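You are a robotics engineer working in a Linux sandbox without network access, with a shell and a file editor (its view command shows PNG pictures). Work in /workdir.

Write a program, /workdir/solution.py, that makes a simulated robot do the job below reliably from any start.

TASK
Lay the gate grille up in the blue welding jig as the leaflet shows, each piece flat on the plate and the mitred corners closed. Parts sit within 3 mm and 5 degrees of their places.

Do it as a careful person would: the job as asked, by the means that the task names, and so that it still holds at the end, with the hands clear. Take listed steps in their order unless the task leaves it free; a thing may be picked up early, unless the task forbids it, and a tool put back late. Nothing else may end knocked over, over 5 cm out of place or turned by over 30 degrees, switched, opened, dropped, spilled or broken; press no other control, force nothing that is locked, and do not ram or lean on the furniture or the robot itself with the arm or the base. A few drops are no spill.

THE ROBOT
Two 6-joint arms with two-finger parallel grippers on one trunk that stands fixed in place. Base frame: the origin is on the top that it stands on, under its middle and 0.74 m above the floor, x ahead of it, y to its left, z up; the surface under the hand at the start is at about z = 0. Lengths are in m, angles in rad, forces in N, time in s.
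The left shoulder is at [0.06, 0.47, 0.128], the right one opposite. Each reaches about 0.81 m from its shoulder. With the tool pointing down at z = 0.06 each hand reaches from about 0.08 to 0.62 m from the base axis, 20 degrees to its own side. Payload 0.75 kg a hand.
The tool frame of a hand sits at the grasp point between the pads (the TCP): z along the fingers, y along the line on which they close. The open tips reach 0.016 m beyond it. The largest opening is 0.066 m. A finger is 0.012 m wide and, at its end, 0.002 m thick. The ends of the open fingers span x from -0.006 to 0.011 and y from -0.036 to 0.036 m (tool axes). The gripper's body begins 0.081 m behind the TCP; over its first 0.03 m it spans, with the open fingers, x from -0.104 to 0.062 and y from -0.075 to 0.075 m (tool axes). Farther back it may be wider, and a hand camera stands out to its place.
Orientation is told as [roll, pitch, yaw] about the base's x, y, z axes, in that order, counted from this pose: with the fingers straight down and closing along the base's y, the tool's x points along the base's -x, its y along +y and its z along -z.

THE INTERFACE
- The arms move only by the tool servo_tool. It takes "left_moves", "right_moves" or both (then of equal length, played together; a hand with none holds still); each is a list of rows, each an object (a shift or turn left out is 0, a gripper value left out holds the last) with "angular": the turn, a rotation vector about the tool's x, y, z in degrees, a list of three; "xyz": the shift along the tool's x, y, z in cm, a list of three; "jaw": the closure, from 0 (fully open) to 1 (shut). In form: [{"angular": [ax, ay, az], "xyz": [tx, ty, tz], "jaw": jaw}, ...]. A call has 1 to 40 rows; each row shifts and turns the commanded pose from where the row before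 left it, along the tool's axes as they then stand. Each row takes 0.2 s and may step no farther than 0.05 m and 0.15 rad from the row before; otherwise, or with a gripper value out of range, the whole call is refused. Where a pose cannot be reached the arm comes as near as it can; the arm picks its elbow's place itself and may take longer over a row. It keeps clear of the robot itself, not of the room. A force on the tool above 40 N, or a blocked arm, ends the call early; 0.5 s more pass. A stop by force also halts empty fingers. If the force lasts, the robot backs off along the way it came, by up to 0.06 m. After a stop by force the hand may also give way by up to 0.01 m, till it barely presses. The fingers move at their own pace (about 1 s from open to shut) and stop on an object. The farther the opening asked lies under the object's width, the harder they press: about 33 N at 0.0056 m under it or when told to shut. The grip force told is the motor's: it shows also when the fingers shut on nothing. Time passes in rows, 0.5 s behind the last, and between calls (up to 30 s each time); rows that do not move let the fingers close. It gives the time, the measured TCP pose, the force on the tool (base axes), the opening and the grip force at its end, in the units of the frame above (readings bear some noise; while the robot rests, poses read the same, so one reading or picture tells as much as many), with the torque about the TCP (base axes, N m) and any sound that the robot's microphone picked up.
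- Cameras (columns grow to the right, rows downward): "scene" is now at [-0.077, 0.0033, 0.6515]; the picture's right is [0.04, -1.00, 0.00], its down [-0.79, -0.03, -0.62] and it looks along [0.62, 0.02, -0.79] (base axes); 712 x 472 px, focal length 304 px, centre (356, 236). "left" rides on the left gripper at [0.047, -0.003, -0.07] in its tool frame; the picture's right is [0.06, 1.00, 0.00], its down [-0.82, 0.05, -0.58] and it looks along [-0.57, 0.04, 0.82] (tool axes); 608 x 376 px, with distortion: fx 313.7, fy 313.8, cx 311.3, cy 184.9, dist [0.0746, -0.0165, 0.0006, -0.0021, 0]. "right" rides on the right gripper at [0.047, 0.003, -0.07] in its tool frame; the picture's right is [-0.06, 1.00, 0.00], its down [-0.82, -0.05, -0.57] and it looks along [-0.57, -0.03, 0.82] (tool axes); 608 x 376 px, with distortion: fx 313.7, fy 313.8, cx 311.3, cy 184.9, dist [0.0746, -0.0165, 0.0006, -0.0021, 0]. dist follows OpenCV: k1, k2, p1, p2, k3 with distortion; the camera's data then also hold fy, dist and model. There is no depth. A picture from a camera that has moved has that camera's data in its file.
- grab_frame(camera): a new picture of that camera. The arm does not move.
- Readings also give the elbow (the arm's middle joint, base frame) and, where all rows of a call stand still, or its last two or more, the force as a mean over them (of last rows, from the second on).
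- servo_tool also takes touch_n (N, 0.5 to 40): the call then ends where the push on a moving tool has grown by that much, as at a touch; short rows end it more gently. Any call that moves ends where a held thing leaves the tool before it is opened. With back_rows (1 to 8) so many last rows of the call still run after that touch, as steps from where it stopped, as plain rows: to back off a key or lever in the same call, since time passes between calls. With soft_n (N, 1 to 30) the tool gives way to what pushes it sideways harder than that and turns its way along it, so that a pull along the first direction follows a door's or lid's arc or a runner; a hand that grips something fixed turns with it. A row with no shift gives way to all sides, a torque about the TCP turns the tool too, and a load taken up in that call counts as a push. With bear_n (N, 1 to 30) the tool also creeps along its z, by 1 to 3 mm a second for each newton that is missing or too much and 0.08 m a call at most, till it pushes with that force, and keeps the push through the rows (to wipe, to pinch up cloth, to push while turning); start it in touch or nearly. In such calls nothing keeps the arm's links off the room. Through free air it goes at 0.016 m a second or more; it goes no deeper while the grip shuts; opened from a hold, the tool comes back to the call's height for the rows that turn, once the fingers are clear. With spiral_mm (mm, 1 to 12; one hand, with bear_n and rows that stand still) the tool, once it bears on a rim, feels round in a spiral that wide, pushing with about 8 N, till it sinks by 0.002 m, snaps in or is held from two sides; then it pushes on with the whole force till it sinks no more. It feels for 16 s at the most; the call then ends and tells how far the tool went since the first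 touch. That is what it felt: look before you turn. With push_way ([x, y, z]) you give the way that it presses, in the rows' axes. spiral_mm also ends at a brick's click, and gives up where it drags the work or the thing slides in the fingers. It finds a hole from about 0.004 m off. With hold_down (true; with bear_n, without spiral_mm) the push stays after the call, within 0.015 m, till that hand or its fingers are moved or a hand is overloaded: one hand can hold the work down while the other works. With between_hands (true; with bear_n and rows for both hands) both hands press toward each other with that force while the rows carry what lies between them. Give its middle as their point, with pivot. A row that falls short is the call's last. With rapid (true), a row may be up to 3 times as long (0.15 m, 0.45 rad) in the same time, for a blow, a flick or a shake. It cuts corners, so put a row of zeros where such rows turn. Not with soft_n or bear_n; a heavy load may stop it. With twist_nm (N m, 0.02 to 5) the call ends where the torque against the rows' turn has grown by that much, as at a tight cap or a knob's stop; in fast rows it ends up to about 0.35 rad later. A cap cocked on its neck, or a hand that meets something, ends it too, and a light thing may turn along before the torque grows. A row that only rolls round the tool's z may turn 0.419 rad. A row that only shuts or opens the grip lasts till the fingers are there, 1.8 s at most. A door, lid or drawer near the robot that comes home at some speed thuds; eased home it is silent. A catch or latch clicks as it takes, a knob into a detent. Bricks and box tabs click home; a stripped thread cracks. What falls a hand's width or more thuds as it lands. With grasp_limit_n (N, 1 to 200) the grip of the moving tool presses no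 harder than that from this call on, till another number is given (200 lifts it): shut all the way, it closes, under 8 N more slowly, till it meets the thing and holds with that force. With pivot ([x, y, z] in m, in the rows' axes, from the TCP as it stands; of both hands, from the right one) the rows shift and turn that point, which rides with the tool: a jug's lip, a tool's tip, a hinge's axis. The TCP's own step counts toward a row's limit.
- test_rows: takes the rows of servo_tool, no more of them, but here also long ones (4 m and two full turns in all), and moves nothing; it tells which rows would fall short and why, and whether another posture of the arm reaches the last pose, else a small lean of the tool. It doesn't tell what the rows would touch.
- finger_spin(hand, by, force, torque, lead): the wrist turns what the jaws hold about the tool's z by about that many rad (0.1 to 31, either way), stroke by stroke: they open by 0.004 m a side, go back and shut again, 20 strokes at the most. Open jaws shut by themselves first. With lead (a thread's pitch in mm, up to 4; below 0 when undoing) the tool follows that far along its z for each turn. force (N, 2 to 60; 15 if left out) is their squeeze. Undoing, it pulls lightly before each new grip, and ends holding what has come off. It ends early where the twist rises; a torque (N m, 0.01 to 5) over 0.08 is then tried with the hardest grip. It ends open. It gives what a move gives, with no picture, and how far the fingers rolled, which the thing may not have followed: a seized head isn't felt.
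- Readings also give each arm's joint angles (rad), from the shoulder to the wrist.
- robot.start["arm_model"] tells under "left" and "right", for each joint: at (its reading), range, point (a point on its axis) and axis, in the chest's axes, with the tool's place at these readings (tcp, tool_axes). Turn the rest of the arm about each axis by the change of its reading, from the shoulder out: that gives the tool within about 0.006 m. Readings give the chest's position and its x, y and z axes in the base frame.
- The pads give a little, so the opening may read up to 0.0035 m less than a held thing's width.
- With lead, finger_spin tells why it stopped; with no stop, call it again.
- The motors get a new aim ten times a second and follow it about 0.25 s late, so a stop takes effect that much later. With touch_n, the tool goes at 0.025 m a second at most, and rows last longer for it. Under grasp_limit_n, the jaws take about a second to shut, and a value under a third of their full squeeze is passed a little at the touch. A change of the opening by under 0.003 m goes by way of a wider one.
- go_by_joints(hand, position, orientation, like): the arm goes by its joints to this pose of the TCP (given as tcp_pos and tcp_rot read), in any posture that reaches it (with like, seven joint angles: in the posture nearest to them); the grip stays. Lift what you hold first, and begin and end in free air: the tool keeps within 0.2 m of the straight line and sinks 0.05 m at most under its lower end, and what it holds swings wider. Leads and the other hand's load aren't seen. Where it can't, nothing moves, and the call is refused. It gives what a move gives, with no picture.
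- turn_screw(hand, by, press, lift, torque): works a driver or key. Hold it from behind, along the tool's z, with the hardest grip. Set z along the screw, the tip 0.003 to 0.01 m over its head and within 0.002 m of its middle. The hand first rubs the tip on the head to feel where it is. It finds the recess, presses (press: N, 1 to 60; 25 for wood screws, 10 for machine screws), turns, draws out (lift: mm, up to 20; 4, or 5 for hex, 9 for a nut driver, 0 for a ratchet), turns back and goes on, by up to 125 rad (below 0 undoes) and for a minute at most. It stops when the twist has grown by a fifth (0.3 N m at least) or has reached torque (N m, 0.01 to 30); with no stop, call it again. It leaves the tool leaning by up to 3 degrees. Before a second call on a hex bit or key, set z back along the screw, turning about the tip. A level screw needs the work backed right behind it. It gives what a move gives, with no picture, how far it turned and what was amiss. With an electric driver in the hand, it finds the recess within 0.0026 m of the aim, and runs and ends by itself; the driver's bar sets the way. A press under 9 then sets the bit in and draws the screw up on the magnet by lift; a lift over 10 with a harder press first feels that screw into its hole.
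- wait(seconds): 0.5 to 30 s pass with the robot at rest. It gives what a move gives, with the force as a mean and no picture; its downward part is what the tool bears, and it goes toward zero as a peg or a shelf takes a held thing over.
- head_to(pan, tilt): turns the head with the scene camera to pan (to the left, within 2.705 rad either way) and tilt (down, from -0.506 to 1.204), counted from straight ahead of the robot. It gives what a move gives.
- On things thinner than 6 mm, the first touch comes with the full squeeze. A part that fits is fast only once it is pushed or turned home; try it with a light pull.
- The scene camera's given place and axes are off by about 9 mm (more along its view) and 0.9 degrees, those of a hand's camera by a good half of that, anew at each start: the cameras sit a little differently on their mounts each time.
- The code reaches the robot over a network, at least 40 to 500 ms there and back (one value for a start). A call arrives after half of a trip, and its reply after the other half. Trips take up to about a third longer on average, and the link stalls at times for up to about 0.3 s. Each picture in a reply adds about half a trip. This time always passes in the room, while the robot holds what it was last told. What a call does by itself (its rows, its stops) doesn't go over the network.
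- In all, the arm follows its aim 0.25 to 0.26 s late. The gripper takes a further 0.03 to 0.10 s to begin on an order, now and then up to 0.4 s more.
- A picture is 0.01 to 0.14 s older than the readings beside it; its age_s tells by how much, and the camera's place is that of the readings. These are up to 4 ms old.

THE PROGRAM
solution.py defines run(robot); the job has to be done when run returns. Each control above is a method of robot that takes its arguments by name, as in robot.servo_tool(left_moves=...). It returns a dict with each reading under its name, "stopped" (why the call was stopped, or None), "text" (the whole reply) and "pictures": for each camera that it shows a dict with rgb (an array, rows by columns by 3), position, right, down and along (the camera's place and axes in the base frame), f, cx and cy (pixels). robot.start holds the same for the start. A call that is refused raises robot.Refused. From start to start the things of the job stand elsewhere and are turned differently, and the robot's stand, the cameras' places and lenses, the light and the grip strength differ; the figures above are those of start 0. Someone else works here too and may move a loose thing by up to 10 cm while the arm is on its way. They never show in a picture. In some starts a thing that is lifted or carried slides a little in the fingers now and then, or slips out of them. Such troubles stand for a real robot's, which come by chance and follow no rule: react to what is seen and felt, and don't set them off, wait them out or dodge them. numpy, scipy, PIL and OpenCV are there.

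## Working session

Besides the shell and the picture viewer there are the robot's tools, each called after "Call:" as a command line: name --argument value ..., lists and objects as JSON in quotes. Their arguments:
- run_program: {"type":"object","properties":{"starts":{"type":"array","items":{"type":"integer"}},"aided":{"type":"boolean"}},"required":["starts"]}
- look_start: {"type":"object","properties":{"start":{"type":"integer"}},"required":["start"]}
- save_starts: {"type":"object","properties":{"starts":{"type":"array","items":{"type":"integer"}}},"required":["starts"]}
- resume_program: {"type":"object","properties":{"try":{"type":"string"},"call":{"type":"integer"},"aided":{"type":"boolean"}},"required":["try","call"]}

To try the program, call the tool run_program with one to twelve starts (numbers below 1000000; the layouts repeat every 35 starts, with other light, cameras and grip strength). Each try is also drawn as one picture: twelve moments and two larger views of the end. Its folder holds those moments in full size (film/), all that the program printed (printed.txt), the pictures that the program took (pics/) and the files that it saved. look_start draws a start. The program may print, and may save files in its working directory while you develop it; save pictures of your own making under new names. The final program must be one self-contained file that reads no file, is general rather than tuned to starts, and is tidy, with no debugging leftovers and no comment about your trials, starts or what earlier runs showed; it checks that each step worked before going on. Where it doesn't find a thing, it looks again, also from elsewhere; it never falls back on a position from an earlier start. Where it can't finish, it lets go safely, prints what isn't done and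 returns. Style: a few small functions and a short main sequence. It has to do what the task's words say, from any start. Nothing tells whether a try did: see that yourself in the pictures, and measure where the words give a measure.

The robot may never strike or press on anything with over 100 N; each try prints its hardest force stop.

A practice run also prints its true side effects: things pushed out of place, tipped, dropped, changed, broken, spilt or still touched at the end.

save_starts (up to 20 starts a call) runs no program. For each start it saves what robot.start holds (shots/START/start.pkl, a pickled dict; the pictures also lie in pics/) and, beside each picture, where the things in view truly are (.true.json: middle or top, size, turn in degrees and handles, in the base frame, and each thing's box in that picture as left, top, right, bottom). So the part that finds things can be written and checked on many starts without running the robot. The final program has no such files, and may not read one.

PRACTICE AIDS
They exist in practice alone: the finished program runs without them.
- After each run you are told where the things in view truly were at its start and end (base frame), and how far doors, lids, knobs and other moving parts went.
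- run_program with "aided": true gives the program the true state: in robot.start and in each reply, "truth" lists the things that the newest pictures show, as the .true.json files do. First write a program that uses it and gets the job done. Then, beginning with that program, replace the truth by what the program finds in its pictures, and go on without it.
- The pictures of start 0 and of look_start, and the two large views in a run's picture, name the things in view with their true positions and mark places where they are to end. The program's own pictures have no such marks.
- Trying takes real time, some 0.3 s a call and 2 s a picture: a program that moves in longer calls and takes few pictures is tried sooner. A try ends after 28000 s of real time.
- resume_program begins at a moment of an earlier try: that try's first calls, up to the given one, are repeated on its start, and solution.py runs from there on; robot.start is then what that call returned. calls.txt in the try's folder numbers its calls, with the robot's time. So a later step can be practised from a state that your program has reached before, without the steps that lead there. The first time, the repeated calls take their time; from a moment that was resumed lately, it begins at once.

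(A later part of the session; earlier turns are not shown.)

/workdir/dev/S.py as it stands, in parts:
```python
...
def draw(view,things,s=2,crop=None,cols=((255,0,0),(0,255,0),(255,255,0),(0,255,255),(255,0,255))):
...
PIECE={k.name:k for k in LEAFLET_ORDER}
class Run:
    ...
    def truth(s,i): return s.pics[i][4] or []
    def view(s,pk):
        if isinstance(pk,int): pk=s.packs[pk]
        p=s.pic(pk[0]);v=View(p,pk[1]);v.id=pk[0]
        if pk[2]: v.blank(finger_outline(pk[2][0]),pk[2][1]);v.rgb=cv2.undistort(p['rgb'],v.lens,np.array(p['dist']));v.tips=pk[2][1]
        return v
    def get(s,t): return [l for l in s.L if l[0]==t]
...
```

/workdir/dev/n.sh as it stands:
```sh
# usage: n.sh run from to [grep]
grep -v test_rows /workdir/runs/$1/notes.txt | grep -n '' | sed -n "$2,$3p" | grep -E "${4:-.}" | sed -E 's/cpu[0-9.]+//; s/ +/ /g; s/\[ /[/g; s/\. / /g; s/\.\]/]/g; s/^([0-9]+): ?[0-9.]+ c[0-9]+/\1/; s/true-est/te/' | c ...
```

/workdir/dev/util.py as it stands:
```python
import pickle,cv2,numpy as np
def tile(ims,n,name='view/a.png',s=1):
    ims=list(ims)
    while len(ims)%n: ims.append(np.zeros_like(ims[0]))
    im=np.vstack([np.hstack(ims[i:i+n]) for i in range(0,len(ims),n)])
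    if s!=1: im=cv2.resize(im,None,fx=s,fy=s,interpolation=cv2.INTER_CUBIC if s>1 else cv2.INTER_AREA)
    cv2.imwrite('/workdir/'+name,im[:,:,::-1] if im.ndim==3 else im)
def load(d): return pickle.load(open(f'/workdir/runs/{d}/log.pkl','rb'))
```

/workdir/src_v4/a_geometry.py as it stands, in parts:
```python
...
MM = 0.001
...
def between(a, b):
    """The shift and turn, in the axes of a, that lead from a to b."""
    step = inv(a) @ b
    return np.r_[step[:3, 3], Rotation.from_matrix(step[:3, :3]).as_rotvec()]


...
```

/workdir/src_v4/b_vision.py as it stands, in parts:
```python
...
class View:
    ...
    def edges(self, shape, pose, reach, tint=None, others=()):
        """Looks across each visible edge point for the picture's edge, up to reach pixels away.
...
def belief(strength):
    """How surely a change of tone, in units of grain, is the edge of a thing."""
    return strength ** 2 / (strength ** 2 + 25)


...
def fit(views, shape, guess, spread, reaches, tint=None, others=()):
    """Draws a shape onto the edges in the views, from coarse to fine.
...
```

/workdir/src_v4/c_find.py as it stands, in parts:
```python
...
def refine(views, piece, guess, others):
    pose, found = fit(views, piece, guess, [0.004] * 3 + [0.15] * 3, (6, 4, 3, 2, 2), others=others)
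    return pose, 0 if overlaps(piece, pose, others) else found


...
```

Call:
run_program --starts '[218,269,220,221,222,223,226,228,229,230,237,238]' --aided true

```text
start 218: the program ran to its end; ended at 806 s after 559 calls; force stops 0; side effects: none; picture: runs/019_start218/film.png
truly, at the start (base frame, m): blue welding jig middle [0.285, -0.04, 0.012], turned -90.0 degrees; grille ring middle [0.111, -0.2, 0.01], turned -4.0 degrees; grille ring middle [0.249, -0.34, 0.025], turned -26.0 degrees; grille ring middle [0.252, -0.509, 0.01], turned -28.0 degrees; grille ring middle [0.455, -0.402, 0.01], turned 88.0 degrees; grille diamond middle [0.448, -0.32, 0.01], turned 16.0 degrees; grille diamond middle [0.124, -0.358, 0.01], turned 46.0 degrees; grille bar middle [0.346, -0.366, 0.023], turned -76.0 degrees; grille bar middle [0.334, -0.503, 0.017], turned 108.0 degrees; long mitred tube middle [0.124, 0.287, 0.018], turned 127.0 degrees; long mitred tube middle [0.258, 0.255, 0.025], turned -90.0 degrees; short mitred tube middle [0.312, 0.255, 0.025], turned -90.0 degrees; short mitred tube middle [0.411, 0.27, 0.01], turned -93.0 degrees; leaflet middle [0.5, -0.04, 0.133], turned -90.0 degrees; tube board middle [0.285, 0.255, 0.008], turned -90.0 degrees; ring board middle [0.285, -0.335, 0.008], turned -90.0 degrees
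truly, at the end (base frame, m): blue welding jig middle [0.285, -0.04, 0.012], turned -90.0 degrees; grille ring middle [0.312, -0.111, 0.022], turned -36.0 degrees; grille ring middle [0.312, 0.031, 0.022], turned 123.0 degrees; grille ring middle [0.257, -0.112, 0.022], turned 46.0 degrees; grille ring middle [0.257, 0.031, 0.022], turned 132.0 degrees; grille diamond middle [0.312, -0.04, 0.022], turned 45.0 degrees; grille diamond middle [0.125, -0.359, 0.01], turned 45.0 degrees; grille bar middle [0.346, -0.366, 0.023], turned -76.0 degrees; grille bar middle [0.334, -0.504, 0.017], turned 108.0 degrees; long mitred tube middle [0.124, 0.287, 0.018], turned 127.0 degrees; long mitred tube middle [0.258, 0.255, 0.025], turned -90.0 degrees; short mitred tube middle [0.312, 0.255, 0.025], turned -90.0 degrees; short mitred tube middle [0.411, 0.27, 0.01], turned -93.0 degrees
Trying again: right arm: stopped in row 24 (right hand): the held thing left the tool.
Trying again: there is no way to take the diamond.
Trying again: there is no way to take the diamond.
Trying again: there is no way to take the diamond.
Trying again: the fingers did not close on the diamond.
Trying again: the fingers did not close on the diamond.
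Trying again: there is no way to take the diamond.
Trying again: there is no way to take the diamond.
Trying again: there is no way to take the diamond.
Trying again: there is no way to take the diamond.
Trying again: there is no way to take the diamond.
Trying again: there is no way to take the diamond.
Trying again: there is no way to take the diamond.
Trying again: there is no way to take the diamond.
Trying again: there is no way to take the diamond.
Not done: a diamond is not in its place.
Not done: a bar is not in its place.
Not done: a long tube is not in its place.
Not done: a short tube is not in its place.

start 269: the program ran to its end; ended at 2228 s after 1431 calls; force stops 0; side effects: none; picture: runs/019_start269/film.png
truly, at the start (base frame, m): blue welding jig middle [0.285, 0.06, 0.012], turned -90.0 degrees; grille ring middle [0.129, -0.004, 0.01], turned -166.0 degrees; grille ring middle [0.217, -0.399, 0.01], turned 158.0 degrees; grille ring middle [0.248, -0.125, 0.025], turned 167.0 degrees; grille ring middle [0.354, -0.312, 0.025], turned -138.0 degrees; grille diamond middle [0.243, -0.304, 0.025], turned -33.0 degrees; grille diamond middle [0.133, -0.324, 0.01], turned 83.0 degrees; grille bar middle [0.108, -0.187, 0.008], turned -174.0 degrees; grille bar middle [0.459, -0.259, 0.008], turned 20.0 degrees; long mitred tube middle [0.114, 0.347, 0.02], turned -175.0 degrees; long mitred tube middle [0.258, 0.355, 0.025], turned -90.0 degrees; short mitred tube middle [0.312, 0.355, 0.025], turned -90.0 degrees; short mitred tube middle [0.427, 0.348, 0.02], turned 142.0 degrees; leaflet middle [0.5, 0.06, 0.133], turned -90.0 degrees; ring board middle [0.285, -0.235, 0.008], turned -90.0 degrees; tube board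 middle [0.285, 0.355, 0.008], turned -90.0 degrees
truly, at the end (base frame, m): blue welding jig middle [0.285, 0.06, 0.012], turned -90.0 degrees; grille ring middle [0.258, 0.132, 0.022], turned -137.0 degrees; grille ring middle [0.257, -0.011, 0.022], turned 173.0 degrees; grille ring middle [0.313, -0.011, 0.022], turned 154.0 degrees; grille ring middle [0.313, 0.131, 0.022], turned -39.0 degrees; grille diamond middle [0.312, 0.059, 0.022], turned -45.0 degrees; grille diamond middle [0.258, 0.059, 0.022], turned 135.0 degrees; grille bar middle [0.285, 0.095, 0.02], turned -180.0 degrees; grille bar middle [0.285, 0.024, 0.02], turned 0.0 degrees; long mitred tube middle [0.22, 0.06, 0.022], turned 90.0 degrees; long mitred tube middle [0.351, 0.06, 0.022], turned 90.0 degrees; short mitred tube middle [0.285, 0.17, 0.022], turned -180.0 degrees; short mitred tube middle [0.285, -0.049, 0.022], turned 1.0 degrees
Trying again: left arm: stopped in row 8 (left hand): the held thing left the tool.
Trying again: right arm: stopped in row 14 (right hand): the held thing left the tool.
Trying again: the bar is not where it was.
Trying again: the long tube slipped out.
Trying again: left arm: stopped in row 8 (left hand): the held thing left the tool.

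start 220: the program ran to its end; ended at 1421 s after 791 calls; force stops 0; side effects: none; picture: runs/019_start220/film.png
truly, at the start (base frame, m): blue welding jig middle [0.335, -0.04, 0.012], turned -90.0 degrees; grille ring middle [0.243, -0.495, 0.01], turned -47.0 degrees; grille ring middle [0.168, -0.122, 0.01], turned -104.0 degrees; grille ring middle [0.346, -0.317, 0.025], turned 170.0 degrees; grille ring middle [0.172, -0.038, 0.01], turned -138.0 degrees; grille diamond middle [0.214, -0.411, 0.02], turned -135.0 degrees; grille diamond middle [0.224, -0.217, 0.02], turned -8.0 degrees; grille bar middle [0.42, -0.265, 0.023], turned -90.0 degrees; grille bar middle [0.457, -0.397, 0.008], turned -86.0 degrees; long mitred tube middle [0.194, 0.278, 0.02], turned -61.0 degrees; long mitred tube middle [0.308, 0.255, 0.025], turned -90.0 degrees; short mitred tube middle [0.362, 0.255, 0.025], turned -90.0 degrees; short mitred tube middle [0.48, 0.26, 0.02], turned -1.0 degrees; tube board middle [0.335, 0.255, 0.008], turned -90.0 degrees; leaflet middle [0.55, -0.04, 0.133], turned -90.0 degrees; ring board middle [0.335, -0.335, 0.008], turned -90.0 degrees
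truly, at the end (base frame, m): blue welding jig middle [0.335, -0.04, 0.012], turned -90.0 degrees; grille ring middle [0.308, -0.111, 0.022], turned 72.0 degrees; grille ring middle [0.363, -0.111, 0.022], turned -137.0 degrees; grille ring middle [0.307, 0.032, 0.022], turned -159.0 degrees; grille ring middle [0.363, 0.031, 0.022], turned -110.0 degrees; grille diamond middle [0.362, -0.041, 0.022], turned -45.0 degrees; grille diamond middle [0.308, -0.041, 0.022], turned -45.0 degrees; grille bar middle [0.335, -0.004, 0.02], turned -180.0 degrees; grille bar middle [0.335, -0.076, 0.02], turned -180.0 degrees; long mitred tube middle [0.401, -0.039, 0.022], turned 90.0 degrees; long mitred tube middle [0.269, -0.041, 0.022], turned -90.0 degrees; short mitred tube middle [0.335, 0.069, 0.022], turned -180.0 degrees; short mitred tube middle [0.337, -0.148, 0.022], turned -1.0 degrees

start 221: the program ran to its end; ended at 1985 s after 1028 calls; force stops 0; side effects: none; picture: runs/019_start221/film.png
truly, at the start (base frame, m): blue welding jig middle [0.335, -0.09, 0.012], turned -90.0 degrees; grille ring middle [0.3, -0.557, 0.01], turned 132.0 degrees; grille ring middle [0.191, -0.527, 0.01], turned 176.0 degrees; grille ring middle [0.279, -0.389, 0.025], turned -103.0 degrees; grille ring middle [0.361, -0.375, 0.025], turned 8.0 degrees; grille diamond middle [0.165, -0.276, 0.01], turned -93.0 degrees; grille diamond middle [0.277, -0.275, 0.025], turned 23.0 degrees; grille bar middle [0.184, -0.14, 0.008], turned -115.0 degrees; grille bar middle [0.303, -0.47, 0.023], turned -22.0 degrees; long mitred tube middle [0.16, 0.203, 0.01], turned 61.0 degrees; long mitred tube middle [0.308, 0.205, 0.025], turned -90.0 degrees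; short mitred tube middle [0.508, 0.239, 0.01], turned 133.0 degrees; short mitred tube middle [0.373, 0.289, 0.025], turned -116.0 degrees; tube board middle [0.335, 0.205, 0.008], turned -90.0 degrees; leaflet middle [0.551, -0.084, 0.133], turned -90.0 degrees; ring board middle [0.335, -0.385, 0.008], turned -90.0 degrees
truly, at the end (base frame, m): blue welding jig middle [0.335, -0.09, 0.012], turned -90.0 degrees; grille ring middle [0.363, -0.161, 0.022], turned -170.0 degrees; grille ring middle [0.308, -0.019, 0.022], turned -124.0 degrees; grille ring middle [0.307, -0.161, 0.022], turned -68.0 degrees; grille ring middle [0.363, -0.019, 0.022], turned 52.0 degrees; grille diamond middle [0.362, -0.09, 0.022], turned -135.0 degrees; grille diamond middle [0.308, -0.09, 0.022], turned 45.0 degrees; grille bar middle [0.335, -0.125, 0.02], turned -180.0 degrees; grille bar middle [0.335, -0.054, 0.02], turned 1.0 degrees; long mitred tube middle [0.4, -0.09, 0.022], turned 90.0 degrees; long mitred tube middle [0.269, -0.09, 0.022], turned -90.0 degrees; short mitred tube middle [0.334, -0.199, 0.022], turned -1.0 degrees; short mitred tube middle [0.334, 0.019, 0.022], turned -180.0 degrees; ring board middle [0.336, -0.385, 0.008], turned -90.0 degrees
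Trying again: the long tube slipped out.
Trying again: the long tube slipped out.

start 222: the program ran to its end; ended at 2416 s after 1335 calls; force stops 0; side effects: none; picture: runs/019_start222/film.png
truly, at the start (base frame, m): blue welding jig middle [0.335, 0.01, 0.012], turned -90.0 degrees; grille ring middle [0.196, -0.182, 0.01], turned 169.0 degrees; grille ring middle [0.478, -0.433, 0.01], turned 86.0 degrees; grille ring middle [0.359, -0.172, 0.025], turned 13.0 degrees; grille ring middle [0.287, -0.209, 0.025], turned -90.0 degrees; grille diamond middle [0.327, -0.444, 0.01], turned 85.0 degrees; grille diamond middle [0.408, -0.342, 0.025], turned 23.0 degrees; grille bar middle [0.318, -0.281, 0.023], turned 25.0 degrees; grille bar middle [0.228, -0.459, 0.016], turned 84.0 degrees; long mitred tube middle [0.254, 0.305, 0.025], turned -90.0 degrees; long mitred tube middle [0.308, 0.305, 0.025], turned -90.0 degrees; short mitred tube middle [0.16, 0.27, 0.01], turned 54.0 degrees; short mitred tube middle [0.39, 0.387, 0.025], turned -62.0 degrees; tube board middle [0.335, 0.305, 0.008], turned -90.0 degrees; leaflet middle [0.55, 0.01, 0.133], turned -90.0 degrees; ring board middle [0.335, -0.285, 0.008], turned -90.0 degrees
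truly, at the end (base frame, m): blue welding jig middle [0.335, 0.01, 0.012], turned -90.0 degrees; grille ring middle [0.308, -0.061, 0.022], turned 170.0 degrees; grille ring middle [0.362, -0.061, 0.022], turned 136.0 degrees; grille ring middle [0.362, 0.081, 0.022], turned -7.0 degrees; grille ring middle [0.308, 0.081, 0.022], turned 89.0 degrees; grille diamond middle [0.308, 0.009, 0.022], turned 45.0 degrees; grille diamond middle [0.362, 0.01, 0.022], turned 45.0 degrees; grille bar middle [0.335, 0.046, 0.02], turned 180.0 degrees; grille bar middle [0.335, -0.026, 0.02], turned -180.0 degrees; long mitred tube middle [0.269, 0.011, 0.022], turned -90.0 degrees; long mitred tube middle [0.399, 0.011, 0.022], turned 90.0 degrees; short mitred tube middle [0.335, -0.099, 0.022], turned 0.0 degrees; short mitred tube middle [0.334, 0.12, 0.022], turned -180.0 degrees
Trying again: right arm: stopped in row 7 (right hand): the held thing left the tool.
Trying again: left arm: stopped in row 14 (left hand): the held thing left the tool.
Trying again: the short tube slipped out.
Trying again: left arm: stopped in row 6 (left hand): the held thing left the tool.

start 223: the program ran to its end; ended at 1296 s after 820 calls; force stops 0; side effects: none; picture: runs/019_start223/film.png
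truly, at the start (base frame, m): blue welding jig middle [0.335, 0.06, 0.012], turned -90.0 degrees; grille ring middle [0.265, -0.223, 0.025], turned -142.0 degrees; grille ring middle [0.189, 0.015, 0.01], turned 138.0 degrees; grille ring middle [0.357, -0.413, 0.01], turned 102.0 degrees; grille ring middle [0.466, -0.219, 0.018], turned 51.0 degrees; grille diamond middle [0.469, -0.337, 0.01], turned -4.0 degrees; grille diamond middle [0.264, -0.34, 0.025], turned -34.0 degrees; grille bar middle [0.187, -0.11, 0.008], turned 84.0 degrees; grille bar middle [0.172, -0.283, 0.008], turned -71.0 degrees; long mitred tube middle [0.254, 0.355, 0.025], turned -90.0 degrees; long mitred tube middle [0.16, 0.186, 0.01], turned 97.0 degrees; short mitred tube middle [0.212, 0.364, 0.01], turned -88.0 degrees; short mitred tube middle [0.51, 0.371, 0.01], turned 88.0 degrees; ring board middle [0.335, -0.235, 0.008], turned -90.0 degrees; leaflet middle [0.55, 0.06, 0.133], turned -90.0 degrees; tube board middle [0.335, 0.355, 0.008], turned -90.0 degrees
truly, at the end (base frame, m): blue welding jig middle [0.335, 0.06, 0.012], turned -90.0 degrees; grille ring middle [0.307, 0.132, 0.022], turned -98.0 degrees; grille ring middle [0.362, 0.131, 0.022], turned 165.0 degrees; grille ring middle [0.308, -0.011, 0.022], turned 127.0 degrees; grille ring middle [0.363, -0.011, 0.022], turned -146.0 degrees; grille diamond middle [0.362, 0.06, 0.022], turned 45.0 degrees; grille diamond middle [0.308, 0.059, 0.022], turned -45.0 degrees; grille bar middle [0.335, 0.024, 0.02], turned -180.0 degrees; grille bar middle [0.335, 0.095, 0.02], turned 0.0 degrees; long mitred tube middle [0.269, 0.061, 0.022], turned -90.0 degrees; long mitred tube middle [0.401, 0.06, 0.022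], turned 90.0 degrees; short mitred tube middle [0.335, 0.169, 0.022], turned 180.0 degrees; short mitred tube middle [0.335, -0.049, 0.022], turned 0.0 degrees

start 226: the program ran to its end; ended at 1345 s after 759 calls; force stops 0; side effects: none; picture: runs/019_start226/film.png
truly, at the start (base frame, m): blue welding jig middle [0.335, -0.04, 0.012], turned -90.0 degrees; grille ring middle [0.194, -0.326, 0.01], turned -89.0 degrees; grille ring middle [0.339, -0.35, 0.025], turned -148.0 degrees; grille ring middle [0.293, -0.244, 0.025], turned -77.0 degrees; grille ring middle [0.501, -0.341, 0.01], turned -82.0 degrees; grille diamond middle [0.374, -0.501, 0.01], turned -132.0 degrees; grille diamond middle [0.502, -0.449, 0.01], turned 139.0 degrees; grille bar middle [0.42, -0.265, 0.023], turned -90.0 degrees; grille bar middle [0.294, -0.427, 0.023], turned -21.0 degrees; long mitred tube middle [0.166, 0.16, 0.02], turned -179.0 degrees; long mitred tube middle [0.308, 0.255, 0.025], turned -90.0 degrees; short mitred tube middle [0.197, 0.261, 0.021], turned 166.0 degrees; short mitred tube middle [0.361, 0.234, 0.025], turned -83.0 degrees; leaflet middle [0.55, -0.04, 0.133], turned -90.0 degrees; tube board middle [0.335, 0.255, 0.008], turned -90.0 degrees; ring board middle [0.335, -0.335, 0.008], turned -90.0 degrees
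truly, at the end (base frame, m): blue welding jig middle [0.335, -0.04, 0.012], turned -90.0 degrees; grille ring middle [0.363, -0.111, 0.022], turned -74.0 degrees; grille ring middle [0.362, 0.031, 0.022], turned -137.0 degrees; grille ring middle [0.307, -0.111, 0.022], turned -63.0 degrees; grille ring middle [0.308, 0.031, 0.022], turned -22.0 degrees; grille diamond middle [0.362, -0.041, 0.022], turned -45.0 degrees; grille diamond middle [0.308, -0.04, 0.022], turned -135.0 degrees; grille bar middle [0.334, -0.004, 0.02], turned 180.0 degrees; grille bar middle [0.335, -0.076, 0.02], turned 180.0 degrees; long mitred tube middle [0.269, -0.039, 0.022], turned -90.0 degrees; long mitred tube middle [0.401, -0.04, 0.022], turned 90.0 degrees; short mitred tube middle [0.336, -0.149, 0.022], turned -1.0 degrees; short mitred tube middle [0.335, 0.069, 0.022], turned 180.0 degrees
Trying again: right arm: stopped in row 18 (right hand): the held thing left the tool.
Trying again: right arm: stopped in row 6 (right hand): the held thing left the tool.

start 228: the program ran to its end; ended at 2221 s after 1177 calls; force stops 0; side effects: none; picture: runs/019_start228/film.png
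truly, at the start (base frame, m): blue welding jig middle [0.335, 0.01, 0.012], turned -90.0 degrees; grille ring middle [0.269, -0.296, 0.025], turned 34.0 degrees; grille ring middle [0.482, -0.423, 0.01], turned -175.0 degrees; grille ring middle [0.188, -0.099, 0.01], turned 179.0 degrees; grille ring middle [0.358, -0.343, 0.025], turned 72.0 degrees; grille diamond middle [0.272, -0.174, 0.025], turned -31.0 degrees; grille diamond middle [0.164, -0.294, 0.01], turned 171.0 degrees; grille bar middle [0.272, -0.446, 0.008], turned -7.0 degrees; grille bar middle [0.517, -0.317, 0.008], turned -118.0 degrees; long mitred tube middle [0.168, 0.202, 0.01], turned 75.0 degrees; long mitred tube middle [0.332, 0.291, 0.025], turned -85.0 degrees; short mitred tube middle [0.382, 0.3, 0.025], turned -91.0 degrees; short mitred tube middle [0.492, 0.34, 0.01], turned 55.0 degrees; tube board middle [0.335, 0.305, 0.008], turned -90.0 degrees; ring board middle [0.335, -0.285, 0.008], turned -90.0 degrees; leaflet middle [0.55, 0.01, 0.133], turned -90.0 degrees
truly, at the end (base frame, m): blue welding jig middle [0.335, 0.01, 0.012], turned -90.0 degrees; grille ring middle [0.363, -0.061, 0.022], turned 34.0 degrees; grille ring middle [0.362, 0.081, 0.022], turned 82.0 degrees; grille ring middle [0.307, -0.061, 0.022], turned 142.0 degrees; grille ring middle [0.308, 0.081, 0.022], turned 103.0 degrees; grille diamond middle [0.362, 0.01, 0.022], turned 45.0 degrees; grille diamond middle [0.308, 0.009, 0.022], turned 135.0 degrees; grille bar middle [0.334, 0.045, 0.02], turned -180.0 degrees; grille bar middle [0.335, -0.026, 0.02], turned 0.0 degrees; long mitred tube middle [0.269, 0.01, 0.022], turned -90.0 degrees; long mitred tube middle [0.401, 0.01,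 0.022], turned 90.0 degrees; short mitred tube middle [0.336, -0.098, 0.022], turned 0.0 degrees; short mitred tube middle [0.334, 0.119, 0.022], turned -179.0 degrees
Trying again: right arm: stopped in row 5 (right hand): the held thing left the tool.
Trying again: the ring is not where it was.

start 229: the program ran to its end; ended at 1509 s after 884 calls; force stops 0; side effects: none; picture: runs/019_start229/film.png
truly, at the start (base frame, m): blue welding jig middle [0.335, 0.11, 0.012], turned -90.0 degrees; grille ring middle [0.265, -0.297, 0.025], turned 164.0 degrees; grille ring middle [0.192, -0.187, 0.01], turned -65.0 degrees; grille ring middle [0.19, 0.158, 0.01], turned -55.0 degrees; grille ring middle [0.167, -0.077, 0.01], turned 25.0 degrees; grille diamond middle [0.366, -0.362, 0.01], turned -28.0 degrees; grille diamond middle [0.467, -0.165, 0.017], turned -170.0 degrees; grille bar middle [0.305, -0.138, 0.023], turned -174.0 degrees; grille bar middle [0.468, -0.32, 0.008], turned 97.0 degrees; long mitred tube middle [0.255, 0.493, 0.025], turned 92.0 degrees; long mitred tube middle [0.224, 0.299, 0.025], turned -10.0 degrees; short mitred tube middle [0.343, 0.483, 0.025], turned -96.0 degrees; short mitred tube middle [0.452, 0.48, 0.022], turned 163.0 degrees; tube board middle [0.321, 0.408, 0.008], turned -91.0 degrees; ring board middle [0.335, -0.185, 0.008], turned -90.0 degrees; leaflet middle [0.551, 0.124, 0.133], turned -90.0 degrees
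truly, at the end (base frame, m): blue welding jig middle [0.335, 0.11, 0.012], turned -90.0 degrees; grille ring middle [0.363, 0.181, 0.022], turned -143.0 degrees; grille ring middle [0.363, 0.039, 0.022], turned -81.0 degrees; grille ring middle [0.307, 0.182, 0.022], turned -37.0 degrees; grille ring middle [0.307, 0.039, 0.022], turned 41.0 degrees; grille diamond middle [0.308, 0.111, 0.022], turned -45.0 degrees; grille diamond middle [0.362, 0.111, 0.022], turned 135.0 degrees; grille bar middle [0.334, 0.075, 0.02], turned 1.0 degrees; grille bar middle [0.335, 0.146, 0.02], turned -180.0 degrees; long mitred tube middle [0.401, 0.111, 0.022], turned 90.0 degrees; long mitred tube middle [0.269, 0.11, 0.022], turned -90.0 degrees; short mitred tube middle [0.335, 0.219, 0.022], turned -180.0 degrees; short mitred tube middle [0.335, 0.002, 0.022], turned 0.0 degrees; tube board middle [0.321, 0.408, 0.008], turned -91.0 degrees

start 230: the program ran to its end; ended at 1445 s after 783 calls; force stops 0; side effects: none; picture: runs/019_start230/film.png
truly, at the start (base frame, m): blue welding jig middle [0.335, -0.04, 0.012], turned -90.0 degrees; grille ring middle [0.385, -0.505, 0.01], turned -103.0 degrees; grille ring middle [0.189, -0.383, 0.01], turned 68.0 degrees; grille ring middle [0.268, -0.477, 0.02], turned -132.0 degrees; grille ring middle [0.389, -0.332, 0.025], turned -3.0 degrees; grille diamond middle [0.386, -0.432, 0.025], turned 37.0 degrees; grille diamond middle [0.494, -0.439, 0.01], turned -177.0 degrees; grille bar middle [0.185, -0.208, 0.008], turned -116.0 degrees; grille bar middle [0.486, -0.344, 0.008], turned 62.0 degrees; long mitred tube middle [0.18, 0.277, 0.01], turned 102.0 degrees; long mitred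 tube middle [0.308, 0.255, 0.025], turned -90.0 degrees; short mitred tube middle [0.362, 0.255, 0.025], turned -90.0 degrees; short mitred tube middle [0.476, 0.318, 0.019], turned 50.0 degrees; ring board middle [0.335, -0.335, 0.008], turned -90.0 degrees; leaflet middle [0.55, -0.04, 0.133], turned -90.0 degrees; tube board middle [0.335, 0.255, 0.008], turned -90.0 degrees
truly, at the end (base frame, m): blue welding jig middle [0.335, -0.04, 0.012], turned -90.0 degrees; grille ring middle [0.363, -0.111, 0.022], turned -54.0 degrees; grille ring middle [0.363, 0.031, 0.022], turned 37.0 degrees; grille ring middle [0.308, -0.111, 0.022], turned -37.0 degrees; grille ring middle [0.308, 0.031, 0.022], turned 43.0 degrees; grille diamond middle [0.362, -0.041, 0.022], turned 45.0 degrees; grille diamond middle [0.308, -0.041, 0.022], turned -135.0 degrees; grille bar middle [0.335, -0.004, 0.02], turned 180.0 degrees; grille bar middle [0.335, -0.076, 0.02], turned 180.0 degrees; long mitred tube middle [0.269, -0.039, 0.022], turned 90.0 degrees; long mitred tube middle [0.4, -0.04, 0.022], turned 90.0 degrees; short mitred tube middle [0.335, 0.069, 0.022], turned -180.0 degrees; short mitred tube middle [0.335, -0.148, 0.022], turned 0.0 degrees

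start 237: the program ran to its end; ended at 1659 s after 1010 calls; force stops 1, the hardest at 44 N; side effects: none; picture: runs/019_start237/film.png
truly, at the start (base frame, m): blue welding jig middle [0.248, 0.022, 0.012], turned 175.0 degrees; grille ring middle [0.449, -0.254, 0.01], turned 0.0 degrees; grille ring middle [0.281, -0.359, 0.025], turned 109.0 degrees; grille ring middle [0.131, -0.197, 0.01], turned 33.0 degrees; grille ring middle [0.364, -0.303, 0.025], turned 81.0 degrees; grille diamond middle [0.207, -0.383, 0.019], turned -151.0 degrees; grille diamond middle [0.427, -0.362, 0.01], turned -4.0 degrees; grille bar middle [0.37, -0.165, 0.023], turned -90.0 degrees; grille bar middle [0.129, -0.321, 0.016], turned -160.0 degrees; long mitred tube middle [0.189, 0.405, 0.025], turned -88.0 degrees; long mitred tube middle [0.258, 0.355, 0.025], turned -90.0 degrees; short mitred tube middle [0.37, 0.409, 0.025], turned -33.0 degrees; short mitred tube middle [0.127, 0.252, 0.01], turned 88.0 degrees; leaflet middle [0.503, 0.04, 0.133], turned -90.0 degrees; ring board middle [0.285, -0.235, 0.008], turned -90.0 degrees; tube board middle [0.285, 0.355, 0.008], turned -90.0 degrees
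truly, at the end (base frame, m): blue welding jig middle [0.248, 0.022, 0.012], turned 175.0 degrees; grille ring middle [0.317, -0.011, 0.022], turned 70.0 degrees; grille ring middle [0.18, 0.055, 0.022], turned 150.0 degrees; grille ring middle [0.175, 0.0, 0.022], turned 29.0 degrees; grille ring middle [0.321, 0.044, 0.022], turned 120.0 degrees; grille diamond middle [0.246, -0.005, 0.022], turned -140.0 degrees; grille diamond middle [0.25, 0.049, 0.022], turned 40.0 degrees; grille bar middle [0.283, 0.018, 0.02], turned -94.0 degrees; grille bar middle [0.213, 0.024, 0.02], turned -95.0 degrees; long mitred tube middle [0.242, -0.044, 0.022], turned -5.0 degrees; long mitred tube middle [0.252, 0.088, 0.022], turned 175.0 degrees; short mitred tube middle [0.14, 0.031, 0.022], turned -95.0 degrees; short mitred tube middle [0.356, 0.014, 0.022], turned 85.0 degrees
Trying again: left arm: stopped in row 4 (left hand): the force on the tool passed its limit at 44 N (the readings are from after the stop).

start 238: the program ran to its end; ended at 1675 s after 1153 calls; force stops 0; side effects: none; picture: runs/019_start238/film.png
truly, at the start (base frame, m): blue welding jig middle [0.294, 0.108, 0.012], turned 87.0 degrees; grille ring middle [0.258, -0.145, 0.025], turned -178.0 degrees; grille ring middle [0.48, -0.183, 0.01], turned -89.0 degrees; grille ring middle [0.183, -0.322, 0.01], turned 6.0 degrees; grille ring middle [0.178, -0.175, 0.01], turned 105.0 degrees; grille diamond middle [0.312, -0.33, 0.018], turned 89.0 degrees; grille diamond middle [0.341, -0.187, 0.025], turned -156.0 degrees; grille bar middle [0.42, -0.115, 0.023], turned -90.0 degrees; grille bar middle [0.209, -0.251, 0.019], turned 23.0 degrees; long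 mitred tube middle [0.254, 0.405, 0.025], turned -90.0 degrees; long mitred tube middle [0.308, 0.405, 0.025], turned -90.0 degrees; short mitred tube middle [0.181, 0.413, 0.01], turned -100.0 degrees; short mitred tube middle [0.477, 0.362, 0.02], turned 0.0 degrees; ring board middle [0.335, -0.185, 0.008], turned -90.0 degrees; leaflet middle [0.55, 0.11, 0.133], turned -90.0 degrees; tube board middle [0.335, 0.405, 0.008], turned -90.0 degrees
truly, at the end (base frame, m): blue welding jig middle [0.294, 0.108, 0.012], turned 87.0 degrees; grille ring middle [0.325, 0.178, 0.022], turned -124.0 degrees; grille ring middle [0.262, 0.038, 0.022], turned -14.0 degrees; grille ring middle [0.317, 0.035, 0.022], turned 153.0 degrees; grille ring middle [0.27, 0.181, 0.022], turned 101.0 degrees; grille diamond middle [0.321, 0.107, 0.022], turned -138.0 degrees; grille diamond middle [0.267, 0.109, 0.022], turned 42.0 degrees; grille bar middle [0.293, 0.072, 0.02], turned -4.0 degrees; grille bar middle [0.296, 0.144, 0.02], turned 177.0 degrees; long mitred tube middle [0.228, 0.112, 0.022], turned -93.0 degrees; long mitred tube middle [0.36, 0.105, 0.022], turned 87.0 degrees; short mitred tube middle [0.3, 0.217, 0.022], turned 177.0 degrees; short mitred tube middle [0.289, -0.001, 0.022], turned -3.0 degrees; tube board middle [0.335, 0.405, 0.008], turned -90.0 degrees
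Trying again: the short tube is not where it was.
```

```bash
cd /workdir; sh dev/n.sh 019_start218 100 2000 | grep -A22 -m1 'no way to take' | cut -c1-150; sh dev/n.sh 018_start218 100 150 'PLAN|hold|check' | head -5; grep -c test_rows runs/019_start218/calls.txt; sh dev/n.sh 019_start237 1 2000 | grep -B9 -A1 -m1 'force on the' | cut -c1-150;  for r in 221 269; do sh dev/n.sh 019_start$r 1 2000 | grep -B12 -m1 'tube slipped' | grep -E 'PLAN|hold|check|TROUB|BLOCK' | cut -c1-150; done
```

```text
124 p81 TROUBLE there is no way to take the diamond
125 p83 review diamond place None 0.68 jig [-317.9 160.9 9.7] y-44.0 t0.0 te [-0.1 -0 0.3] tilt 0
126 p83 TROUBLE there is no way to take the diamond
127 p85 review diamond place None 0.70 jig [-318 160.8 9.8] y-44.0 t0.0 te [-0.1 0.2 0.2] tilt 0
128 p85 TROUBLE there is no way to take the diamond
129 p87 review diamond place None 0.68 jig [-318 160.8 9.6] y-43.9 t0.0 te [-0.1 0.1 0.4] tilt 0
130 p87 PLAN diamond right [122.4 -371.5 9.6] y-134.9 t0.0 -> [261.2 -55.9 22 ] y-46.0 t0.0 grasp [0 0 1 0 -34 0] lean 0.3 
131 p88 look [0.3 0.2 0.1] 0.70 te [-0.2 -0.4 0.3] tilt 0
132 p88 settle z29 n1 [0.2 -1 0.4] F [0 1 2]
133 p88 press z18 n1 [1.5 -0.3 0.5] F [-0 1 2]
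134 p88 settle z11 n1 [0.7 0.3 0.1] F [2 3 7]
135 p88 TROUBLE the fingers did not close on the diamond
136 p90 review diamond place None 0.63 jig [-318.5 160.8 9.2] y136.6 t0.0 te [-0.9 0.2 0.8] tilt 0
137 p90 PLAN diamond right [122.4 -372.1 9.2] y-134.4 t0.0 -> [261.2 -55.9 22 ] y-46.0 t0.0 grasp [0 0 1 0 -34 0] lean 0.3 
138 p91 look [0.1 0.4 0.2] 0.66 te [-1 -0.2 0.6] tilt 0
139 p91 settle z29 n1 [0 0.2 -0.1] F [0 1 2]
140 p91 press z18 n1 [0.2 -1 -0.4] F [-1 1 1]
141 p91 settle z11 n3 [-0.1 -0.3 0.3] F [1 3 4]
142 p91 TROUBLE the fingers did not close on the diamond
143 p93 review diamond place None 0.63 jig [-319.2 160.5 9.4] y135.3 t0.0 te [-0.5 0.2 0.6] tilt 0
144 p93 TROUBLE there is no way to take the diamond
145 p95 review diamond place None 0.63 jig [-319.1 160.7 9.4] y135.3 t0.0 te [-0.5 0.4 0.6] tilt 0
146 p95 TROUBLE there is no way to take the diamond
101 p75 hold gap 37.2 [-0 0 1.7]
102 p76 check 0.60 [-1.7 -0.1 -0.3 0 -0.8 -0.2] te [0.4 -0.6 0.7] tilt 0
103 p77 check 0.53 [0.3 0 -0.7 -0 -0.3 -0.1] te [-0.1 -0.3 0.9] tilt 1
119 p94 PLAN diamond right [122.3 -371.4 9.8] y-134.9 t0.0 -> [316.2 -56.8 22 ] y-46.0 t0.0 grasp [0 0 1 0 -34 0] lean 0.3 
124 p95 hold gap 39.8 [-0.5 0 -0.5]
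196
239 p115 press z43 n1 [-0 1.7 -0.5] F [-0 0 -1]
240 p115 press z39 n1 [-0.1 1.5 -0 ] F [0 -0 -0]
241 p115 press z35 n1 [-0.3 0.3 1.2] F [1 1 -1]
242 p115 press z31 n1 [-0.2 0.3 1.4] F [0 0 -1]
243 p115 press z27 n1 [-0.2 0.9 1 ] F [-1 -0 0]
244 p115 press z23 n1 [-0.2 0.6 0.4] F [0 -0 1]
245 p115 press z19 n1 [0.5 1 -1.5] F [-3 3 12]
246 p115 press z15 n1 [1.8 -0.6 -2.4] F [-4 3 17]
247 p115 press z11 n1 [2.5 -0.9 -4.5] F [-9 6 33]
248 p115 !! servo_tool stopped in row 4 (left hand): the force on the tool passed its limit at 44 N (the readings are from after the stop); the comman
249 p115 TROUBLE left arm: stopped in row 4 (left hand): the force on the tool passed its limit at 44 N (the readings are from after the stop)
214 p126 PLAN long tube left [155.8 205.9 10.7] y-119.8 t0.0 -> [120 20 10] y-90.6 t0.0 grasp [0 0 -3 0 -0 0] lean 0.0 
219 p127 hold gap 19.6 [0.2 0 0.1]
220 p128 check 0.59 same te [-0.5 -0.7 -0.3] tilt 0
221 p129 TROUBLE the long tube slipped out
239 p127 PLAN long tube left [271.1 347 25.9] y89.5 t0.0 -> [362.7 51.7 22 ] y-90.3 t0.0 grasp [-16 0 -3 0 -11 0] lean 0.0 
244 p128 hold gap 19.5 [-0 0 -0.1]
245 p129 TROUBLE the long tube slipped out
```

```bash
cd /workdir && for r in 221 269; do sh dev/n.sh 019_start$r 1 2000 | grep -A4 'tube slipped' | grep -E 'review|!!' | cut -c1-150; done; cd dev; cat > c5.py <<'E'
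from S import *
import os
Fz=[]
for d in sorted(glob.glob('../runs/01[789]_*')):
    run=os.path.basename(d);R=Run(run)
    f=np.array([l[8][2] for l in R.get('follow') if l[3][2,3]>.06]);Fz+=list(f)
    first={}
    for i in R.pics:
        for t in R.truth(i):
            if 'mitred' in t['name'] and 60<t['tilt']<120: first.setdefault(t['name'],t)
    last=[t for t in R.truth(max(R.pics)) if 'mitred' in t['name']]
    if first: print(run,[(t['name'][:5],t['centre'],t['yaw']) for t in first.values()],[(t['name'][0],t['tilt']) for t in last if t['tilt']>5]);k=list(first.values())[0]
print(np.percentile(Fz,[0,.1,1,50,99,99.9,100]));print(k)
E
OMP_NUM_THREADS=1 python3 c5.py
```

```text
223 p129 !! servo_tool stopped in row 1 (left hand): the held thing left the tool; the commanded pose is now the measured one []
225 p131 review long tube place None 0.83 jig [111.8 207.5 8.6] y-179.2 t0.0 te [-0.2 1.5 1.4] tilt 0
347 p180 !! servo_tool stopped in row 1 (right hand): the held thing left the tool; the commanded pose is now the measured one []
349 p184 review long tube place None 0.51 0.55 jig [-313.2 -21.4 24.7] y-0.2 t90.0 te [0.2 -0.3 -0.6] tilt 90
247 p129 !! servo_tool stopped in row 1 (left hand): the held thing left the tool; the commanded pose is now the measured one []
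249 p131 review long tube place None 0.63 jig [295.6 26.6 25.3] y-1.1 t0.0 te [-0.6 -0.6 -0.3] tilt 0
338 p164 review short tube place None 0.65 jig [287.4 -139.1 19.7] y-125.1 t7.6 te [0.2 -0.4 0.3] tilt 9
017_start192 [('short', [0.509, 0.298, 0.01], -131.0)] []
017_start195 [('long ', [0.18, 0.277, 0.01], 102.0)] [('l', 90), ('s', 10)]
017_start201 [('long ', [0.186, 0.325, 0.01], 96.0)] [('l', 180)]
018_start195 [('long ', [0.18, 0.277, 0.01], 102.0)] [('l', 180)]
018_start219 [('short', [0.459, 0.306, 0.01], -86.0)] []
019_start221 [('long ', [0.358, -0.402, 0.025], 89.0)] []
019_start222 [('long ', [0.306, 0.273, 0.025], 119.0)] []
019_start228 [('long ', [0.295, -0.271, 0.025], 59.0)] []
019_start230 [('long ', [0.18, 0.277, 0.01], 102.0)] [('l', 180)]
019_start269 [('long ', [0.242, -0.21, 0.025], -120.0)] [('l', 180)]
[-7.5 -4.9 -3.5 -0.5  1.8  2.5  3.6]
{'name': 'long mitred tube', 'centre': [0.242, -0.21, 0.025], 'size': [0.238, 0.02, 0.02], 'yaw': -120.0, 'tilt': 90, 'foot_top_z': [0.015, 0.035]}
```

```bash
cd /workdir && for r in 228 269; do sh dev/n.sh 019_start$r 1 2000 | grep -B22 -m1 'review long.*tilt 90' | grep -E 'PLAN|hold|check|TROUB|BLOCK|review' | cut -c1-150; sh dev/n.sh 019_start$r 1 2000 | grep -A60 -m1 'review long.*tilt 90' | grep -E 'PLAN|review' | head -5| cut -c1-150; done
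```

```text
331 p167 review short tube place 1 0.75 jig [-108 -1.2 21.7] y89.7 t0.0 gap1.0 te [0.2 -0 0.3] tilt 0
335 p169 review long tube place 0 0.59 jig [0.6 66.1 21.7] y-0.0 t0.0 te [-0.6 -0.1 0.3] tilt 0
339 p171 review long tube place None 0.79 jig [-0.3 -65.9 21.7] y-0.1 t90.0 te [0.3 0.3 0.1] tilt 0
340 p171 PLAN long tube right [407.8 1.7 21.7] y89.2 t90.0 -> [300 -280 28.8] y59.3 t33.0 grasp [-16 0 1 0 -11 0] lean 0.0 
345 p172 hold gap 19.3 [-1.3 -0.3 0 ]
346 p173 check 0.41 same te [2 0.3 -0.2] tilt 0
347 p174 check 0.50 same te [1 -3.7 -0.5] tilt 56
351 p174 press z26 n1 BLOCKED [-0.5 -4.2 -2.6] F [-4 -2 16]
352 p176 review long tube place None 0.75 jig [-280.7 39.3 24.9] y148.9 t90.0 te [0.6 0.1 0.5] tilt 90
352 p176 review long tube place None 0.75 jig [-280.7 39.3 24.9] y148.9 t90.0 te [0.6 0.1 0.5] tilt 90
353 p176 PLAN long tube right [299.1 -277.4 24.9] y-121.8 t90.0 -> [340 -340 28.8] y179.3 t33.0 grasp [0 0 1 0 -0 180] lean 0.0 
366 p181 review long tube place None 0.77 jig [-347 -3.5 25.7] y89.9 t0.0 te [0.5 -0 -0.7] tilt 0
367 p181 PLAN long tube right [341.1 -344.2 25.7] y179.2 t0.0 -> [406.9 2 22 ] y-90.7 t0.0 grasp [16 0 -3 18 0 179] lean 0.0 
392 p188 review long tube place 1 0.83 jig [0.5 -65.9 21.7] y-180.0 t0.0 te [0.5 0.1 0.3] tilt 0
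375 p176 review short tube place 0 0.70 jig [109.7 -0.6 21.7] y-89.7 t0.0 gap1.1 te [-0.6 0.4 0.3] tilt 0
379 p178 review long tube place 1 0.66 jig [-0.1 -65.9 21.7] y179.9 t0.0 te [-0.1 0.1 0.3] tilt 0
383 p180 review long tube place None 0.63 jig [0.3 66.6 21.7] y-0.2 t90.0 te [0.7 0.3 0.6] tilt 0
384 p180 PLAN long tube right [231 52.6 21.7] y89.5 t90.0 -> [260 -220 28.8] y59.7 t33.0 grasp [-16 0 1 0 -11 0] lean 0.0 
389 p181 hold gap 19.5 [0.8 -0.4 0 ]
390 p182 check 0.37 same te [0.9 0.3 0.1] tilt 1
391 p183 check 0.57 same te [-0.8 0.7 -0.5] tilt 56
396 p183 press z22 n1 BLOCKED [-1.9 -7.2 -3.6] F [-7 -5 22]
397 p185 review long tube place None 0.69 jig [-270 42.1 25.6] y-30.1 t90.0 te [-0.4 0.6 0.8] tilt 90
397 p185 review long tube place None 0.69 jig [-270 42.1 25.6] y-30.1 t90.0 te [-0.4 0.6 0.8] tilt 90
398 p185 PLAN long tube right [254.3 -217.8 25.6] y59.7 t90.0 -> [260 -220 28.8] y89.7 t147.0 grasp [0 0 1 0 -0 0] lean 0.0 
411 p190 review long tube place None 0.70 jig [-269.8 42.1 25.1] y-179.9 t0.0 te [0.2 -0.9 -0.1] tilt 180
412 p190 PLAN long tube right [254.3 -217.5 25.1] y-90.2 t0.0 -> [232.7 52.3 22 ] y89.7 t0.0 grasp [-16 0 -3 0 -11 0] lean 0.0 
429 p195 review long tube place 0 0.79 jig [0.4 65.7 21.7] y-0.1 t0.0 te [-0.4 -0.7 0.3] tilt 180
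```

```bash
cd /workdir/dev && cat > c6.py <<'E'
from S import *
ims=[]
for run,pid in (('019_start228',171),('019_start269',180)):
    R=Run(run)
    for _,name,before,views,pose,others in R.get('review'):
        if views[-1][0]==pid:
            V=[R.view(pk) for pk in views];O=[(PIECE[n],T) for n,T in others];k=PIECE[name]
            p,f=refine(V,k,before,O);print(f,between(before,p)*U,[refine([v],k,before,O)[1] for v in V],fit(V,k,before,[MM]*3+[.01]*3,(4,3,2,2),others=O)[1])
            for v in V:
                i,_,o,s=v.edges(k,p,2,None,O);print([(int((k.zones[i]==z).sum()),round(float(belief(s[k.zones[i]==z]).sum()),1)) for z in range(3)])
                ims.append(draw(v,[(k,p)],1))
tile(ims,2)
E
OMP_NUM_THREADS=1 python3 c6.py
```

```text
0.45512157245154194 [ 0.4  0.2  0.2  1.9  0.  -0.1] [np.float64(0.4294242878839793), np.float64(0.4840381173624959)] 0.4410482016006181
[(12, 4.2), (36, 28.5), (3, 0.7)]
[(9, 4.9), (31, 25.6), (5, 1.4)]
0.44336696553759164 [ 1.  -0.1 -0.  -4.7 -0.2 -0.3] [np.float64(0.5182957621133771), np.float64(0.5649867045283162)] 0.38974131099913034
[(9, 5.1), (44, 32.4), (9, 5.8)]
[(4, 1.3), (39, 27.4), (9, 5.4)]
```

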